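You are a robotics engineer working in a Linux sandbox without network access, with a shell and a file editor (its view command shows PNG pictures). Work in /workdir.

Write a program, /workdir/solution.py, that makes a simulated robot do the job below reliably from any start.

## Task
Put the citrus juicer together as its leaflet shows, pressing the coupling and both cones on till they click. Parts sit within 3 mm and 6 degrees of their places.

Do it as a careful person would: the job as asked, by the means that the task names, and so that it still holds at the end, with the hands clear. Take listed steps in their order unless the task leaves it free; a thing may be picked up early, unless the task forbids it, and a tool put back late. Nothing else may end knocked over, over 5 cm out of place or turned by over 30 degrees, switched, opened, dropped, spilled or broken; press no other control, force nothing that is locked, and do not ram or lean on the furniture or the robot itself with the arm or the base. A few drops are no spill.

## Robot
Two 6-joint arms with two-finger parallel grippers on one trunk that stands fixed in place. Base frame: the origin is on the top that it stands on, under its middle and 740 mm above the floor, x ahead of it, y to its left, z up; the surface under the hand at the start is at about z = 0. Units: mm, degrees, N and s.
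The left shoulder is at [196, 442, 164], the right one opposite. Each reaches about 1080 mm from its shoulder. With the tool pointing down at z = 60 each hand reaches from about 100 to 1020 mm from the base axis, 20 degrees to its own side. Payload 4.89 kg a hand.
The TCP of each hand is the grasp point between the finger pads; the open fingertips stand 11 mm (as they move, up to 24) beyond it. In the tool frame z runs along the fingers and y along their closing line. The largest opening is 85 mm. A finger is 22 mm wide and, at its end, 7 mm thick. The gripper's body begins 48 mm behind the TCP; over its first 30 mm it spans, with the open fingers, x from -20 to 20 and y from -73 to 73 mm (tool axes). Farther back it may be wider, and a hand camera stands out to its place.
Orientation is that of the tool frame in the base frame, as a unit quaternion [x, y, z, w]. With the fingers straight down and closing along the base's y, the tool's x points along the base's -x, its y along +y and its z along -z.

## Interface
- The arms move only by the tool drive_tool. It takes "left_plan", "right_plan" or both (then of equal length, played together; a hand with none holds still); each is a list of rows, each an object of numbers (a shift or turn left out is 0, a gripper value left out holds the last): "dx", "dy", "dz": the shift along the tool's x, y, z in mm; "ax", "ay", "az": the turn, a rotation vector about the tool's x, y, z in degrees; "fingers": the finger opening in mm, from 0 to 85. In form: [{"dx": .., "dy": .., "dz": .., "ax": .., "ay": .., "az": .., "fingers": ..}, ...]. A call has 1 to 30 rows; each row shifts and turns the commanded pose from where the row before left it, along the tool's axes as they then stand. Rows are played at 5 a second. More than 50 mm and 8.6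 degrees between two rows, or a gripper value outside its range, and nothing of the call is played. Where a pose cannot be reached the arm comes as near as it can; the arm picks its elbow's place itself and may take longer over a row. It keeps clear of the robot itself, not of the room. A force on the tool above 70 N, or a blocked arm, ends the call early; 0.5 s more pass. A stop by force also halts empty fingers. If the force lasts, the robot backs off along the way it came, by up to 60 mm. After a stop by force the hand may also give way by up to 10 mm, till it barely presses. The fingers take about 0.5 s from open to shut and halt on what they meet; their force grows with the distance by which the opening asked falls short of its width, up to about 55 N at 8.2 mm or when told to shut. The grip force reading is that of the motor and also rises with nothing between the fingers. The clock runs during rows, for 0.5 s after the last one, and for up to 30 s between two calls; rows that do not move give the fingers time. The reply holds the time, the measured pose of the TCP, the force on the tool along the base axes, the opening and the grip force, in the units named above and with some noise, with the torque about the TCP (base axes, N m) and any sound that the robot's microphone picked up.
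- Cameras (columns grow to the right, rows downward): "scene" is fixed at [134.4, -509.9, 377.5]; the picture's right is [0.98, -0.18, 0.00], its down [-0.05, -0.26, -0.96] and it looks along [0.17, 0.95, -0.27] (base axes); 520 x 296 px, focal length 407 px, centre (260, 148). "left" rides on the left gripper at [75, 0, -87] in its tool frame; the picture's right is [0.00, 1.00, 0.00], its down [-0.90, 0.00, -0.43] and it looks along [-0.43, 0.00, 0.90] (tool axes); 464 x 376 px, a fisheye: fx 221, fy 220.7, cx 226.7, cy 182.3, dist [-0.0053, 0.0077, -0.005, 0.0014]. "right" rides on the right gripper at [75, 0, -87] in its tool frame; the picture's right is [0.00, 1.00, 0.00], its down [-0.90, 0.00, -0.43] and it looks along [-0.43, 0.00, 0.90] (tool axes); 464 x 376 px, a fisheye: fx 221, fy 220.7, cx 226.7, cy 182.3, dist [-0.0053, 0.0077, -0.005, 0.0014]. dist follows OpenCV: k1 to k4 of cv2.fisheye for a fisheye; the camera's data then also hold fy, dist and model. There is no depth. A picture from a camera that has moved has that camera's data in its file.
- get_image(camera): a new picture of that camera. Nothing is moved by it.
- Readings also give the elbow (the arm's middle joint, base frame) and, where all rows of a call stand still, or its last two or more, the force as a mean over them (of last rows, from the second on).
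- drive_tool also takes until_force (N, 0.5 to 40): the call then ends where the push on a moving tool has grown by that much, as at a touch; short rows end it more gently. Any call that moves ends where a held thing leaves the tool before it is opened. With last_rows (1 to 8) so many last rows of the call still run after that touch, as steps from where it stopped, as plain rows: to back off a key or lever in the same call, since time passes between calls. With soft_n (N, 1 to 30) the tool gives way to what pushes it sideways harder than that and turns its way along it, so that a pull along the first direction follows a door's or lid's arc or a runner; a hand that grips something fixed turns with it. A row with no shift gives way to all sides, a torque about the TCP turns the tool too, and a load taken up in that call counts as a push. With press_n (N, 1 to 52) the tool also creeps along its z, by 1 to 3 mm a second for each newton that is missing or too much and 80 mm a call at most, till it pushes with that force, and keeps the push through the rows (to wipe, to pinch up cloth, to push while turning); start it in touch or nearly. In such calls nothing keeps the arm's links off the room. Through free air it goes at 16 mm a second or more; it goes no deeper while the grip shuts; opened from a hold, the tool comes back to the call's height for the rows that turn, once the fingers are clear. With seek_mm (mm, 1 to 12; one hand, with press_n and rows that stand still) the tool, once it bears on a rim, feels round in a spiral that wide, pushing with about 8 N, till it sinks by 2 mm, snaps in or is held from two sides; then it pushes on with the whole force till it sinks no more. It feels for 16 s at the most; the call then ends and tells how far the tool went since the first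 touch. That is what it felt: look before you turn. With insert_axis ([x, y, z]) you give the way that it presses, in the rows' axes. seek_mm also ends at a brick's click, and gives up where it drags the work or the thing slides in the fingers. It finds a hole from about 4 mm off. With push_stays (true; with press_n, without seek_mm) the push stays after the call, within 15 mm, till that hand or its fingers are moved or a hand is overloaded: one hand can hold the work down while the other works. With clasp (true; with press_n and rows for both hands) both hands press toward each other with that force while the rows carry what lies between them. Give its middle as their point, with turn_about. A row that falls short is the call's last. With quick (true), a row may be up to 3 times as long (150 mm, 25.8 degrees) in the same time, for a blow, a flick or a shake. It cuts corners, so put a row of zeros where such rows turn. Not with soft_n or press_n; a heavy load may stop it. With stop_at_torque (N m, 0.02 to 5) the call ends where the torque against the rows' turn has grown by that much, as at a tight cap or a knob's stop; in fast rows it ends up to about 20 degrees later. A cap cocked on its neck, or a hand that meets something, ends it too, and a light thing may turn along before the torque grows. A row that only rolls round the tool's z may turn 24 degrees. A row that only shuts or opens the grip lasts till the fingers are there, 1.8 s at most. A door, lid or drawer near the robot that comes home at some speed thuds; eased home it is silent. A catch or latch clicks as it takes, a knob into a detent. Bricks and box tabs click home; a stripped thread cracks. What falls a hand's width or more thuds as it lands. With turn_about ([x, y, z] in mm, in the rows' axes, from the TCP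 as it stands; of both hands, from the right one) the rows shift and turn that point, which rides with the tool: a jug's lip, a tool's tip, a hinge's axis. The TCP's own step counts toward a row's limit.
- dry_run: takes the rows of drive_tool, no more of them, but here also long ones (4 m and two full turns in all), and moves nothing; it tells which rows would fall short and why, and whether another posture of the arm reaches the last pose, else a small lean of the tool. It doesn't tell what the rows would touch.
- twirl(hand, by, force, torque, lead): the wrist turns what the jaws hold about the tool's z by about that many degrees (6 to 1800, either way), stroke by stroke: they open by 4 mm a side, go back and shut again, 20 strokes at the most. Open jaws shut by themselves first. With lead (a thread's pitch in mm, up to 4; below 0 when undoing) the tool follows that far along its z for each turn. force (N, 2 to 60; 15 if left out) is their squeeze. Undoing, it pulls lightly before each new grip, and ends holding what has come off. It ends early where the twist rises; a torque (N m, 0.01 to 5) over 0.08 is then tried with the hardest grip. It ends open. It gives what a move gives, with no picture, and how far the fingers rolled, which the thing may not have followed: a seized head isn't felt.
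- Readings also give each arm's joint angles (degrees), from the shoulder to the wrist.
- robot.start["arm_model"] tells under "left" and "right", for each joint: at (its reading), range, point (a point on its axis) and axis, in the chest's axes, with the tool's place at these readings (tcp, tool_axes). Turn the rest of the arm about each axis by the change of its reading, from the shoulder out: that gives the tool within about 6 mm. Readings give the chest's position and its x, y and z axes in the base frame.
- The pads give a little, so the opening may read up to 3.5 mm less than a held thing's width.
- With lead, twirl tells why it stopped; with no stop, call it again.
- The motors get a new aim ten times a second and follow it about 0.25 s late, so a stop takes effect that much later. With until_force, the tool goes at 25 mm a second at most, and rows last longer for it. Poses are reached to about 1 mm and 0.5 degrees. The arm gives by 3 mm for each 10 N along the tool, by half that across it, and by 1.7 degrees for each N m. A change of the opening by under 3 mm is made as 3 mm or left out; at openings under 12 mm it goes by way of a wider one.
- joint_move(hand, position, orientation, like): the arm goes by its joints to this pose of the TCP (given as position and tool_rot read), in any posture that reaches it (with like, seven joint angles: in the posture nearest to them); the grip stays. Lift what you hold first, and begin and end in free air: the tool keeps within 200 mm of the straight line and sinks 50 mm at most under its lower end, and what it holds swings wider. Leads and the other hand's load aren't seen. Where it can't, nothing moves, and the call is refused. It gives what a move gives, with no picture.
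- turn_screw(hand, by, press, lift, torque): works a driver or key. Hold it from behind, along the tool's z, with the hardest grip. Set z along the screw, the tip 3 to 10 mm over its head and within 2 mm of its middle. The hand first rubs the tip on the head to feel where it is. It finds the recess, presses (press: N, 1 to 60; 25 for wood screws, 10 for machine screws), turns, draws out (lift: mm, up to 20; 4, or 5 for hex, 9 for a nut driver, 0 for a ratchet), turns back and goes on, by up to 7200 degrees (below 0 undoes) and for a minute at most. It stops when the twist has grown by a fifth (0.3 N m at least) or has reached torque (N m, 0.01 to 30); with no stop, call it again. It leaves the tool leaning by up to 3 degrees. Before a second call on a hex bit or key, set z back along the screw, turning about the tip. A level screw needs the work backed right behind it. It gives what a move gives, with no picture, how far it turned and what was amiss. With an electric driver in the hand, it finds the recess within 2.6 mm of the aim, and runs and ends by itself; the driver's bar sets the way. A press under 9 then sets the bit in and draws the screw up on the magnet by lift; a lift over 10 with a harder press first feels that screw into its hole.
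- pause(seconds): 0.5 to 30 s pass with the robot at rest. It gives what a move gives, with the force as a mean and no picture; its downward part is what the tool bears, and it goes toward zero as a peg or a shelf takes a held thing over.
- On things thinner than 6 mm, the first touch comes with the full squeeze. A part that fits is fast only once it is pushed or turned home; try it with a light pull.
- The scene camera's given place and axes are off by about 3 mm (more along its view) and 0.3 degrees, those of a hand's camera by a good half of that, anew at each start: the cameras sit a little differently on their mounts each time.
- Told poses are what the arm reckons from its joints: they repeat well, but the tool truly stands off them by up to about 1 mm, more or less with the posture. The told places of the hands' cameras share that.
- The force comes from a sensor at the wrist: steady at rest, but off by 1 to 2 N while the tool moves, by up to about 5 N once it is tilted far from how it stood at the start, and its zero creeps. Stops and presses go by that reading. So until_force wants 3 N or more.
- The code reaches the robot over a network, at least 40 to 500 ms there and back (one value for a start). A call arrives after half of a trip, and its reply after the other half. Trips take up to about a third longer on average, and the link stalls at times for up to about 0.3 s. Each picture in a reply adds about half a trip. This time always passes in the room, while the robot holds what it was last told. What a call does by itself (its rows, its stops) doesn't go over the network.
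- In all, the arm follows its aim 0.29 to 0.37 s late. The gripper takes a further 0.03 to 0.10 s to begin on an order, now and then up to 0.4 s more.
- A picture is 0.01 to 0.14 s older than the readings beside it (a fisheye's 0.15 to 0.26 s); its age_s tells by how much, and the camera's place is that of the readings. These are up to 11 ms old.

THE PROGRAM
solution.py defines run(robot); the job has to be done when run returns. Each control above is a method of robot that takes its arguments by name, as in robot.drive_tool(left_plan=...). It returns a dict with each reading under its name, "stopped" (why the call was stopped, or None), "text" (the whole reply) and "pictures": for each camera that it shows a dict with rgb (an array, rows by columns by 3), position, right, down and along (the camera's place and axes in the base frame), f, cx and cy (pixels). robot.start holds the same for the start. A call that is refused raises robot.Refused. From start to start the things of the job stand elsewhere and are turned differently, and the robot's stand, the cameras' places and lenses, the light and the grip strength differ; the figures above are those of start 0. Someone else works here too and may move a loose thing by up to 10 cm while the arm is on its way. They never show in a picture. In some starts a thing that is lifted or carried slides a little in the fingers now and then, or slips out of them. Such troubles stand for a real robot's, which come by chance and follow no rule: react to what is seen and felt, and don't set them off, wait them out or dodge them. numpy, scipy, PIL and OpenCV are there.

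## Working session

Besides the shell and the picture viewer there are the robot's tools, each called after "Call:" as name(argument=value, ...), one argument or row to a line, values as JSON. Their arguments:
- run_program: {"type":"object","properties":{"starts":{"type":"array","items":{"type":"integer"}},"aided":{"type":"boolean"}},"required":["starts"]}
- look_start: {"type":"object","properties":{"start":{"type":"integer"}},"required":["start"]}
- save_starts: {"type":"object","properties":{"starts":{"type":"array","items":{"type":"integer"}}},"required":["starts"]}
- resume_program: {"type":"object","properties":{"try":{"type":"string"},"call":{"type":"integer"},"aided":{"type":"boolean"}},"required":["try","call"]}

Start 0 reads:
time_s: 0.0
left_position: [156.0, 670.2, 371.3]
left_tool_rot: [0.0, 1.0, 0.001, 0.0]
left_force: [0.0, 0.0, 0.0]
left_wrist_torque: [0.0, 0.0, 0.0]
left_finger_gap: 85.3
left_gripper_force: 0.0
left_joint angles: [-99.0, -35.5, 0.0, 110.3, 74.9, 90.0, -99.1]
left_elbow: [106.3, 176.8, 510.1]
right_position: [474.9, 2.5, 269.0]
right_tool_rot: [0.0, 1.0, 0.0, 0.0]
right_force: [0.0, 0.0, 0.0]
right_wrist_torque: [0.0, 0.0, 0.0]
right_finger_gap: 85.3
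right_gripper_force: 0.0
right_joint angles: [32.4, 12.3, 0.0, 87.8, 100.1, 90.0, 32.4]
right_elbow: [132.9, -366.0, 579.0]
chest position: [0.0, 0.1, 164.0]
chest axes: [[1.0, 0.0, 0.0], [0.0, 1.0, 0.0], [0.0, 0.0, 1.0]]
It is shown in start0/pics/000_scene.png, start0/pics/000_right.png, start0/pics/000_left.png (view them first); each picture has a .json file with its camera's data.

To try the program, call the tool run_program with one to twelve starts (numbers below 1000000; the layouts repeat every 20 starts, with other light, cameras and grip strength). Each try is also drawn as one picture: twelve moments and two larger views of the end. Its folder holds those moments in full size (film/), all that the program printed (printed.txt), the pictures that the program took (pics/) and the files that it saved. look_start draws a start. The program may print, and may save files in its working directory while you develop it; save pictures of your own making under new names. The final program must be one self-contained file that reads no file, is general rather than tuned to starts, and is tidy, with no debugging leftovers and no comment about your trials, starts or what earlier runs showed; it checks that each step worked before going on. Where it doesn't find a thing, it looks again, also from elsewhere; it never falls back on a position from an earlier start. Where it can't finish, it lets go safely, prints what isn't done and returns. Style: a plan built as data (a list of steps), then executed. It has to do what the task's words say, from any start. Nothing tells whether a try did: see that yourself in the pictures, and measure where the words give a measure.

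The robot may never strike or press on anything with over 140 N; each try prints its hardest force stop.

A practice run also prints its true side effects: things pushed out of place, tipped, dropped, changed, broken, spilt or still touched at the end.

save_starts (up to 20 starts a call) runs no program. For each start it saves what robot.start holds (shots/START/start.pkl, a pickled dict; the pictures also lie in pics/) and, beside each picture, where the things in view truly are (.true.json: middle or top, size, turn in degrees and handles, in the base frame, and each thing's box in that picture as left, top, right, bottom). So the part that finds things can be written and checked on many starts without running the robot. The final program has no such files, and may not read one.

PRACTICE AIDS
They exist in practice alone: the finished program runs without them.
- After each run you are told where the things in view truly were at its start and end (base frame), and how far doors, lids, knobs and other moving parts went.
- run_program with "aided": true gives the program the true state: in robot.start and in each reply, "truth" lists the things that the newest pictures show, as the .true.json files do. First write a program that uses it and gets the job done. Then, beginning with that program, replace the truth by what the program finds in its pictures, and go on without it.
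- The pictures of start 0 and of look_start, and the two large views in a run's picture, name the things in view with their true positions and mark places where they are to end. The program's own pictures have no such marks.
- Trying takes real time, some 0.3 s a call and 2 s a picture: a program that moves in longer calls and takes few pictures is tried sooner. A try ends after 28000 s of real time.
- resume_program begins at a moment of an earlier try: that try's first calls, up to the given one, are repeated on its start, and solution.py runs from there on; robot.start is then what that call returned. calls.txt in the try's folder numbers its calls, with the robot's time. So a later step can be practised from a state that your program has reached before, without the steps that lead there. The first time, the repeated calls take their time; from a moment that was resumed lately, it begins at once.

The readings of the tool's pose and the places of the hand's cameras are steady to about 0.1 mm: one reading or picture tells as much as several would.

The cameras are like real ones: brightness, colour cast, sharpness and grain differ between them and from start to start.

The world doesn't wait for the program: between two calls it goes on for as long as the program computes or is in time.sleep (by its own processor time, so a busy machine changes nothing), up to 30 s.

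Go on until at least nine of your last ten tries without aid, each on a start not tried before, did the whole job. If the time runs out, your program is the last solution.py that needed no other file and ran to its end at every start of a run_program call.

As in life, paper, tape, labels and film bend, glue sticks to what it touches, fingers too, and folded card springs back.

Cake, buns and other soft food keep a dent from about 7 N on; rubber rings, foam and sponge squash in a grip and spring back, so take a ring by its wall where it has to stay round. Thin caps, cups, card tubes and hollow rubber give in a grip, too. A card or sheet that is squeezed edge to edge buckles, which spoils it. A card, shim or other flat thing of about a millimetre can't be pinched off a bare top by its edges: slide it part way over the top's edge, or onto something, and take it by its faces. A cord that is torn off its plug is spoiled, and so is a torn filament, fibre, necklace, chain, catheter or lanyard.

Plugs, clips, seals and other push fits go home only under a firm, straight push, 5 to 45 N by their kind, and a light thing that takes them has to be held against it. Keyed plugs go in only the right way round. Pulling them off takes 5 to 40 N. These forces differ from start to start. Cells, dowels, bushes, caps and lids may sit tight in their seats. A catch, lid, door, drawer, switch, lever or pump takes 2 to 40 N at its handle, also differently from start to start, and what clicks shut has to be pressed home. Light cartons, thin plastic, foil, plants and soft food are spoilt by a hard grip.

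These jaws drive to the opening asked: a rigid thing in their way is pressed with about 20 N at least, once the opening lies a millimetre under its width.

```bash
cd /workdir; ls -laR . | head -50; cat start0/pics/*.json
```

```text
.:
total 16
drwxr-xr-x  4 agent agent 4096 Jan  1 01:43 .
drwxr-xr-x 22 root  root  4096 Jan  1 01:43 ..
drwxr-xr-x  2 agent agent 4096 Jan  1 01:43 pics
drwxr-xr-x  3 agent agent 4096 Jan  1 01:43 start0

./pics:
total 8
drwxr-xr-x 2 agent agent 4096 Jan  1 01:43 .
drwxr-xr-x 4 agent agent 4096 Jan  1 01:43 ..

./start0:
total 12
drwxr-xr-x 3 agent agent 4096 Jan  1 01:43 .
drwxr-xr-x 4 agent agent 4096 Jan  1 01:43 ..
drwxr-xr-x 2 agent agent 4096 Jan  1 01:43 pics

./start0/pics:
total 728
drwxr-xr-x 2 agent agent   4096 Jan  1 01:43 .
drwxr-xr-x 3 agent agent   4096 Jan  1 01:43 ..
-rw-r--r-- 1 agent agent    267 Jan  1  1970 000_left.json
-rw-r--r-- 1 agent agent 254553 Jan  1  1970 000_left.png
-rw-r--r-- 1 agent agent    260 Jan  1  1970 000_right.json
-rw-r--r-- 1 agent agent 242214 Jan  1  1970 000_right.png
-rw-r--r-- 1 agent agent    196 Jan  1  1970 000_scene.json
-rw-r--r-- 1 agent agent 220814 Jan  1  1970 000_scene.png
{"position": [81.7, 669.5, 458.1], "right": [0.0023, 1.0, 0.0024], "down": [0.9032, -0.0031, 0.4292], "along": [0.4292, 0.0013, -0.9032], "f": 221.0, "cx": 226.7, "cy": 182.3, "fy": 220.7, "dist": [-0.0053, 0.0077, -0.005, 0.0014], "model": "fisheye", "age_s": 0.208}{"position": [400.2, 2.4, 356.0], "right": [0.0015, 1.0, 0.0007], "down": [0.9028, -0.0016, 0.43], "along": [0.43, -0.0, -0.9028], "f": 221.0, "cx": 226.7, "cy": 182.3, "fy": 220.7, "dist": [-0.0053, 0.0077, -0.005, 0.0014], "model": "fisheye", "age_s": 0.231}{"position": [134.4, -509.9, 377.5], "right": [0.9843, -0.1767, 0.0], "down": [-0.0473, -0.2632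, -0.9636], "along": [0.1703, 0.9484, -0.2674], "f": 406.6, "cx": 260.0, "cy": 148.0, "age_s": 0.019}
```

View /workdir/start0/pics/000_scene.png

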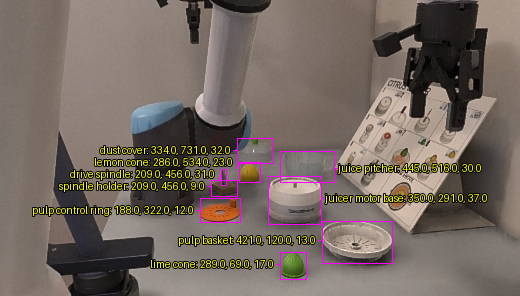

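View /workdir/start0/pics/000_right.png

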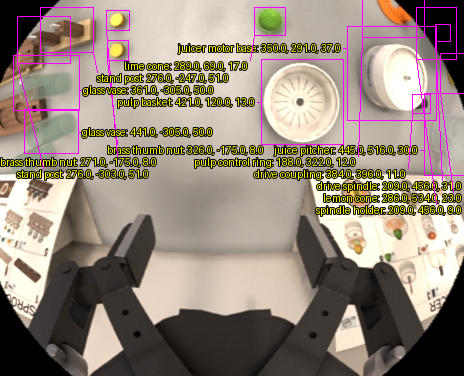

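View /workdir/start0/pics/000_left.png

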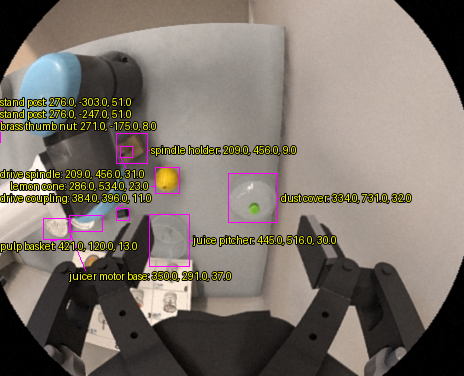

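Call:
save_starts(
  starts=[0,1,2,3,4,5,6,7,8,9,10,11,12,13,14,15,16,17,18,19],
)

```text
shots/0: start.pkl, pics/000_scene.true.json, pics/000_right.true.json, pics/000_left.true.json
shots/1: start.pkl, pics/000_scene.true.json, pics/000_right.true.json, pics/000_left.true.json
shots/2: start.pkl, pics/000_scene.true.json, pics/000_right.true.json, pics/000_left.true.json
shots/3: start.pkl, pics/000_scene.true.json, pics/000_right.true.json, pics/000_left.true.json
shots/4: start.pkl, pics/000_scene.true.json, pics/000_right.true.json, pics/000_left.true.json
shots/5: start.pkl, pics/000_scene.true.json, pics/000_right.true.json, pics/000_left.true.json
shots/6: start.pkl, pics/000_scene.true.json, pics/000_right.true.json, pics/000_left.true.json
shots/7: start.pkl, pics/000_scene.true.json, pics/000_right.true.json, pics/000_left.true.json
shots/8: start.pkl, pics/000_scene.true.json, pics/000_right.true.json, pics/000_left.true.json
shots/9: start.pkl, pics/000_scene.true.json, pics/000_right.true.json, pics/000_left.true.json
shots/10: start.pkl, pics/000_scene.true.json, pics/000_right.true.json, pics/000_left.true.json
shots/11: start.pkl, pics/000_scene.true.json, pics/000_right.true.json, pics/000_left.true.json
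shots/12: start.pkl, pics/000_scene.true.json, pics/000_right.true.json, pics/000_left.true.json
shots/13: start.pkl, pics/000_scene.true.json, pics/000_right.true.json, pics/000_left.true.json
shots/14: start.pkl, pics/000_scene.true.json, pics/000_right.true.json, pics/000_left.true.json
shots/15: start.pkl, pics/000_scene.true.json, pics/000_right.true.json, pics/000_left.true.json
shots/16: start.pkl, pics/000_scene.true.json, pics/000_right.true.json, pics/000_left.true.json
shots/17: start.pkl, pics/000_scene.true.json, pics/000_right.true.json, pics/000_left.true.json
shots/18: start.pkl, pics/000_scene.true.json, pics/000_right.true.json, pics/000_left.true.json
shots/19: start.pkl, pics/000_scene.true.json, pics/000_right.true.json, pics/000_left.true.json
```

```bash
cd /workdir; ls -R shots | head -40; nproc; free -g; python3 -V; python3 -c "import cv2, scipy, numpy; print(cv2.__version__, scipy.__version__, numpy.__version__)"; pip list 2>/dev/null
```

```text
shots:
0
1
10
11
12
13
14
15
16
17
18
19
2
3
4
5
6
7
8
9

shots/0:
pics
start.pkl

shots/0/pics:
000_left.json
000_left.png
000_left.true.json
000_right.json
000_right.png
000_right.true.json
000_scene.json
000_scene.png
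000_scene.true.json

shots/1:
pics
start.pkl
2
               total        used        free      shared  buff/cache   available
Mem:               3           0           3           0           0           3
Swap:              0           0           0
Python 3.13.15
4.12.0 1.16.1 2.3.5
```

```bash
cd /workdir; cat shots/0/pics/000_scene.true.json; echo; cat shots/0/pics/000_right.true.json; echo; python3 -c "
import pickle
d=pickle.load(open('shots/0/start.pkl','rb'))
for k,v in d.items():
    if k=='pictures':
        for c,p in v.items(): print(c,{a:(b if a!='rgb' else b.shape) for a,b in p.items()})
    else: print(k,v)
"; which gcc g++ cc; python3 -c "help('modules')" 2>/dev/null | tail -80
```

```text
{"time_s": 0.0, "things": [{"name": "juicer motor base", "centre": [350.0, 291.0, 37.0], "size": [116.0, 116.0, 74.0], "yaw": 0.0, "tilt": 0, "foot_top_z": [0.0, 74.0], "box": [268, 176, 321, 224]}, {"name": "drive spindle", "centre": [209.0, 456.0, 31.0], "size": [13.0, 13.0, 54.0], "yaw": -65.0, "tilt": 0, "foot_top_z": [4.0, 58.0], "box": [221, 169, 226, 185]}, {"name": "juice pitcher", "centre": [445.0, 516.0, 30.0], "size": [159.0, 116.0, 60.0], "yaw": 0.0, "tilt": 0, "foot_top_z": [0.0, 60.0], "box": [280, 151, 334, 182]}, {"name": "pulp basket", "centre": [421.0, 120.0, 13.0], "size": [125.0, 125.0, 26.0], "yaw": -41.0, "tilt": 0, "foot_top_z": [0.0, 26.0], "box": [322, 221, 392, 263]}, {"name": "pulp control ring", "centre": [188.0, 322.0, 12.0], "size": [90.0, 90.0, 23.0], "yaw": 35.0, "tilt": 0, "foot_top_z": [0.0, 23.0], "box": [200, 198, 240, 222]}, {"name": "dust cover", "centre": [334.0, 731.0, 32.0], "size": [116.0, 116.0, 64.0], "yaw": -39.0, "tilt": 0, "foot_top_z": [0.0, 64.0], "box": [237, 138, 273, 163]}, {"name": "drive coupling", "centre": [384.0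, 396.0, 11.0], "size": [22.0, 22.0, 30.0], "yaw": -76.0, "tilt": 91, "foot_top_z": [0.0, 22.0]}, {"name": "lime cone", "centre": [289.0, 69.0, 17.0], "size": [44.0, 44.0, 34.0], "yaw": -173.0, "tilt": 0, "foot_top_z": [0.0, 34.0], "box": [280, 252, 306, 279]}, {"name": "lemon cone", "centre": [286.0, 534.0, 23.0], "size": [56.0, 56.0, 46.0], "yaw": -175.0, "tilt": 0, "foot_top_z": [0.0, 46.0], "box": [239, 162, 260, 182]}, {"name": "brass thumb nut", "centre": [326.0, -175.0, 8.0], "size": [24.0, 24.0, 16.0], "yaw": -90.0, "tilt": 0, "foot_top_z": [0.0, 16.0]}, {"name": "brass thumb nut", "centre": [271.0, -175.0, 8.0], "size": [24.0, 24.0, 16.0], "yaw": -90.0, "tilt": 0, "foot_top_z": [0.0, 16.0]}, {"name": "glass vase", "centre": [441.0, -305.0, 50.0], "size": [46.0, 46.0, 100.0], "yaw": -90.0, "tilt": 0, "foot_top_z": [0.0, 100.0]}, {"name": "stand post", "centre": [276.0, -247.0, 51.0], "size": [20.0, 20.0, 92.0], "yaw": -90.0, "tilt": 0, "foot_top_z": [5.0, 97.0]}, {"name": "glass vase", "centre": [361.0, -305.0, 50.0], "size": [46.0, 46.0, 100.0], "yaw": -90.0, "tilt": 0, "foot_top_z": [0.0, 100.0]}, {"name": "spindle holder", "centre": [209.0, 456.0, 9.0], "size": [56.0, 44.0, 18.0], "yaw": -65.0, "tilt": 0, "foot_top_z": [0.0, 18.0], "box": [211, 180, 237, 196]}, {"name": "stand post", "centre": [276.0, -303.0, 51.0], "size": [20.0, 20.0, 92.0], "yaw": -90.0, "tilt": 0, "foot_top_z": [5.0, 97.0]}]}
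{"time_s": 0.0, "things": [{"name": "juicer motor base", "centre": [350.0, 291.0, 37.0], "size": [116.0, 116.0, 74.0], "yaw": 0.0, "tilt": 0, "foot_top_z": [0.0, 74.0], "box": [347, 26, 436, 120]}, {"name": "drive spindle", "centre": [209.0, 456.0, 31.0], "size": [13.0, 13.0, 54.0], "yaw": -65.0, "tilt": 0, "foot_top_z": [4.0, 58.0], "box": [435, 24, 450, 41]}, {"name": "juice pitcher", "centre": [445.0, 516.0, 30.0], "size": [159.0, 116.0, 60.0], "yaw": 0.0, "tilt": 0, "foot_top_z": [0.0, 60.0], "box": [424, 93, 474, 175]}, {"name": "pulp basket", "centre": [421.0, 120.0, 13.0], "size": [125.0, 125.0, 26.0], "yaw": -41.0, "tilt": 0, "foot_top_z": [0.0, 26.0], "box": [261, 59, 343, 144]}, {"name": "pulp control ring", "centre": [188.0, 322.0, 12.0], "size": [90.0, 90.0, 23.0], "yaw": 35.0, "tilt": 0, "foot_top_z": [0.0, 23.0], "box": [362, -29, 424, 37]}, {"name": "dust cover", "centre": [334.0, 731.0, 32.0], "size": [116.0, 116.0, 64.0], "yaw": -39.0, "tilt": 0, "foot_top_z": [0.0, 64.0]}, {"name": "drive coupling", "centre": [384.0, 396.0, 11.0], "size": [22.0, 22.0, 30.0], "yaw": -76.0, "tilt": 91, "foot_top_z": [0.0, 22.0], "box": [412, 94, 430, 113]}, {"name": "lime cone", "centre": [289.0, 69.0, 17.0], "size": [44.0, 44.0, 34.0], "yaw": -173.0, "tilt": 0, "foot_top_z": [0.0, 34.0], "box": [254, 7, 285, 35]}, {"name": "lemon cone", "centre": [286.0, 534.0, 23.0], "size": [56.0, 56.0, 46.0], "yaw": -175.0, "tilt": 0, "foot_top_z": [0.0, 46.0], "box": [440, 53, 467, 93]}, {"name": "brass thumb nut", "centre": [326.0, -175.0, 8.0], "size": [24.0, 24.0, 16.0], "yaw": -90.0, "tilt": 0, "foot_top_z": [0.0, 16.0], "box": [107, 40, 128, 60]}, {"name": "brass thumb nut", "centre": [271.0, -175.0, 8.0], "size": [24.0, 24.0, 16.0], "yaw": -90.0, "tilt": 0, "foot_top_z": [0.0,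 16.0], "box": [106, 10, 129, 30]}, {"name": "glass vase", "centre": [441.0, -305.0, 50.0], "size": [46.0, 46.0, 100.0], "yaw": -90.0, "tilt": 0, "foot_top_z": [0.0, 100.0], "box": [24, 109, 78, 153]}, {"name": "stand post", "centre": [276.0, -247.0, 51.0], "size": [20.0, 20.0, 92.0], "yaw": -90.0, "tilt": 0, "foot_top_z": [5.0, 97.0], "box": [40, 7, 93, 52]}, {"name": "glass vase", "centre": [361.0, -305.0, 50.0], "size": [46.0, 46.0, 100.0], "yaw": -90.0, "tilt": 0, "foot_top_z": [0.0, 100.0], "box": [13, 55, 79, 110]}, {"name": "spindle holder", "centre": [209.0, 456.0, 9.0], "size": [56.0, 44.0, 18.0], "yaw": -65.0, "tilt": 0, "foot_top_z": [0.0, 18.0], "box": [416, 7, 456, 59]}, {"name": "stand post", "centre": [276.0, -303.0, 51.0], "size": [20.0, 20.0, 92.0], "yaw": -90.0, "tilt": 0, "foot_top_z": [5.0, 97.0], "box": [17, 16, 70, 63]}]}
stopped None
text time_s: 0.0
left_position: [156.0, 670.2, 371.3]
left_tool_rot: [0.0, 1.0, 0.001, 0.0]
left_force: [0.0, 0.0, 0.0]
left_wrist_torque: [0.0, 0.0, 0.0]
left_finger_gap: 85.3
left_gripper_force: 0.0
left_joint angles: [-99.0, -35.5, 0.0, 110.3, 74.9, 90.0, -99.1]
left_elbow: [106.3, 176.8, 510.1]
right_position: [474.9, 2.5, 269.0]
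right_tool_rot: [0.0, 1.0, 0.0, 0.0]
right_force: [0.0, 0.0, 0.0]
right_wrist_torque: [0.0, 0.0, 0.0]
right_finger_gap: 85.3
right_gripper_force: 0.0
right_joint angles: [32.4, 12.3, 0.0, 87.8, 100.1, 90.0, 32.4]
right_elbow: [132.9, -366.0, 579.0]
chest position: [0.0, 0.1, 164.0]
chest axes: [[1.0, 0.0, 0.0], [0.0, 1.0, 0.0], [0.0, 0.0, 1.0]]
time_s 0.0
left_position [156.0, 670.2, 371.3]
left_tool_rot [0.0, 1.0, 0.001, 0.0]
left_force [0.0, 0.0, 0.0]
left_wrist_torque [0.0, 0.0, 0.0]
left_finger_gap 85.3
left_gripper_force 0.0
left_joint angles [-99.0, -35.5, 0.0, 110.3, 74.9, 90.0, -99.1]
left_elbow [106.3, 176.8, 510.1]
right_position [474.9, 2.5, 269.0]
right_tool_rot [0.0, 1.0, 0.0, 0.0]
right_force [0.0, 0.0, 0.0]
right_wrist_torque [0.0, 0.0, 0.0]
right_finger_gap 85.3
right_gripper_force 0.0
right_joint angles [32.4, 12.3, 0.0, 87.8, 100.1, 90.0, 32.4]
right_elbow [132.9, -366.0, 579.0]
chest position [0.0, 0.1, 164.0]
chest axes [[1.0, 0.0, 0.0], [0.0, 1.0, 0.0], [0.0, 0.0, 1.0]]
scene {'position': array([ 134.4, -509.9,  377.5]), 'right': array([ 0.9843, -0.1767,  0.    ]), 'down': array([-0.0473, -0.2632, -0.9636]), 'along': array([ 0.1703,  0.9484, -0.2674]), 'f': 406.6, 'cx': 260.0, 'cy': 148.0, 'age_s': 0.019, 'rgb': (296, 520, 3)}
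right {'position': array([400.2,   2.4, 356. ]), 'right': array([1.5e-03, 1.0e+00, 7.0e-04]), 'down': array([ 0.9028, -0.0016,  0.43  ]), 'along': array([ 0.43  , -0.    , -0.9028]), 'f': 221.0, 'cx': 226.7, 'cy': 182.3, 'fy': 220.7, 'dist': array([-0.0053,  0.0077, -0.005 ,  0.0014]), 'model': 'fisheye', 'age_s': 0.231, 'rgb': (376, 464, 3)}
left {'position': array([ 81.7, 669.5, 458.1]), 'right': array([0.0023, 1.    , 0.0024]), 'down': array([ 0.9032, -0.0031,  0.4292]), 'along': array([ 0.4292,  0.0013, -0.9032]), 'f': 221.0, 'cx': 226.7, 'cy': 182.3, 'fy': 220.7, 'dist': array([-0.0053,  0.0077, -0.005 ,  0.0014]), 'model': 'fisheye', 'age_s': 0.208, 'rgb': (376, 464, 3)}
arm_model {'left': {'at': [-99.05, -35.51, 0.0, 110.27, 74.89, 89.98, -99.08], 'range': [[-170.0, 170.0], [-95.0, 112.0], [0.0, 0.0], [2.0, 164.0], [-66.0, 273.0], [-170.0, 170.0], [-175.0, 175.0]], 'point': [[60.0, 420.0, 0.0], [196.3, 441.7, 0.0], [196.3, 441.7, 0.0], [105.7, 177.3, 346.0], [46.3, 550.8, 449.0], [171.7, 570.8, 449.0], [155.9, 669.8, 349.3]], 'axis': [[0.0, 0.0, -1.0], [-0.9876, -0.1572, 0.0], [0.0, 0.0, 0.0], [-0.9876, -0.1572, 0.0], [0.9876, 0.1572, 0.0], [-0.1572, 0.9876, 0.0022], [0.0001, -0.0022, 1.0]], 'slides': [False, False, False, False, False, False, False], 'tcp': [155.9, 670.1, 207.2], 'tool_axes': [[-1.0, 0.0006, 0.0001], [0.0006, 1.0, 0.0022], [-0.0001, 0.0022, -1.0]]}, 'right': {'at': [32.42, 12.28, 0.0, 87.76, 100.09, 89.99, 32.4], 'range': [[-170.0, 170.0], [-95.0, 112.0], [0.0, 0.0], [2.0, 164.0], [-66.0, 273.0], [-170.0, 170.0], [-175.0, 175.0]], 'point': [[60.0, -420.0, 0.0], [-14.0, -303.5, 0.0], [-14.0, -303.5, 0.0], [132.6, -365.6, 415.3], [458.4, -158.7, 347.0], [390.3, -51.5, 347.0], [474.8, 2.2, 247.1]], 'axis': [[0.0, 0.0, 1.0], [-0.5361, 0.8441, 0.0], [0.0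, 0.0, 0.0], [-0.5361, 0.8441, 0.0], [0.5361, -0.8441, 0.0], [-0.8441, -0.5361, -0.0008], [0.0006, 0.0007, -1.0]], 'slides': [False, False, False, False, False, False, False], 'tcp': [474.9, 2.3, 105.0], 'tool_axes': [[-1.0, -0.0003, -0.0006], [-0.0003, 1.0, 0.0007], [0.0006, 0.0007, -1.0]]}}
__future__          _string             fileinput           resource
__hello__           _strptime           fnmatch             rlcompleter
__phello__          _struct             fractions           robot_link
_abc                _suggestions        fsspec              runpy
_aix_support        _symtable           ftplib              sched
_android_support    _sysconfig          functools           scipy
_apple_support      _sysconfigdata__linux_x86_64-linux-gnu gc                  secrets
_ast                _testbuffer         genericpath         select
_asyncio            _testcapi           getopt              selectors
_bisect             _testclinic         getpass             shelve
_blake2             _testclinic_limited gettext             shlex
_bz2                _testexternalinspection glfw                shutil
_codecs             _testimportmultiple glob                signal
_codecs_cn          _testinternalcapi   graphlib            site
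_codecs_hk          _testlimitedcapi    grp                 smtplib
_codecs_iso2022     _testmultiphase     gzip                socket
_codecs_jp          _testsinglephase    hashlib             socketserver
_codecs_kr          _thread             heapq               sqlite3
_codecs_tw          _threading_local    hmac                sre_compile
_collections        _tokenize           html                sre_constants
_collections_abc    _tracemalloc        http                sre_parse
_colorize           _typing             idlelib             ssl
_compat_pickle      _uuid               imaplib             stat
_compression        _warnings           importlib           statistics
_contextvars        _weakref            importlib_resources string
_csv                _weakrefset         inspect             stringprep
_ctypes             _xxtestfuzz         io                  struct
_ctypes_test        _zoneinfo           ipaddress           subprocess
_curses             abc                 itertools           symtable
_curses_panel       absl                json                sys
_datetime           antigravity         keyword             sysconfig
_dbm                argparse            linecache           syslog
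_decimal            array               locale              tabnanny
_elementtree        ast                 logging             tarfile
_functools          asyncio             lzma                tempfile
_gdbm               atexit              mailbox             termios
_hashlib            base64              marshal             test
_heapq              bdb                 math                textwrap
_imp                binascii            mimetypes           this
_interpchannels     bisect              mmap                threading
_interpqueues       builtins            modulefinder        time
_interpreters       bz2                 mujoco              timeit
_io                 cProfile            multiprocessing     tkinter
_ios_support        calendar            netrc               token
_json               cmath               ntpath              tokenize
_locale             cmd                 nturl2path          tomllib
_lsprof             code                numbers             trace
_lzma               codecs              numpy               traceback
_markupbase         codeop              opcode              tracemalloc
_md5                collections         operator            tty
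_multibytecodec     colorsys            optparse            turtle
_multiprocessing    compileall          os                  turtledemo
_opcode             concurrent          pathlib             types
_opcode_metadata    configparser        pdb                 typing
_operator           contextlib          pickle              typing_extensions
_osx_support        contextvars         pickletools         unicodedata
_pickle             copy                pkgutil             unittest
_posixshmem         copyreg             platform            urllib
_posixsubprocess    csv                 plistlib            uuid
_py_abc             ctypes              poplib              venv
_pydatetime         curses              posix               warnings
_pydecimal          cv2                 posixpath           wave
_pyio               dataclasses         pprint              weakref
_pylong             datetime            profile             webbrowser
_pyrepl             dbm                 pstats              wsgiref
_queue              decimal             pty                 xml
_random             difflib             pwd                 xmlrpc
_sha1               dis                 py_compile          xxlimited
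_sha2               doctest             pyclbr              xxlimited_35
_sha3               email               pydoc               xxsubtype
_signal             encodings           pydoc_data          zipapp
_sitebuiltins       ensurepip           pyexpat             zipfile
_socket             enum                queue               zipimport
_sqlite3            errno               quopri              zipp
_sre                etils               random              zlib
_ssl                faulthandler        re                  zoneinfo

Enter any module name to get more help.  Or, type "modules spam" to search
for modules whose name or summary contain the string "spam".
which: no gcc in (/usr/local/sbin:/usr/local/bin:/usr/sbin:/usr/bin:/sbin:/bin)
which: no g++ in (/usr/local/sbin:/usr/local/bin:/usr/sbin:/usr/bin:/sbin:/bin)
which: no cc in (/usr/local/sbin:/usr/local/bin:/usr/sbin:/usr/bin:/sbin:/bin)
```

```bash
cd /workdir; mkdir -p v; python3 -c "
import cv2,numpy as np
for g in range(2):
    ims=[cv2.imread(f'shots/{i}/pics/000_scene.png') for i in range(g*10,g*10+10)]
    for i,im in enumerate(ims): cv2.putText(im,str(g*10+i),(5,20),0,0.7,(0,255,255),2)
    ims+= [np.zeros_like(ims[0])]*2
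    cv2.imwrite(f'v/scenes{g}.png',np.vstack([np.hstack(ims[r*3:r*3+3]) for r in range(4)]))
"
```

```text
(no output)
```

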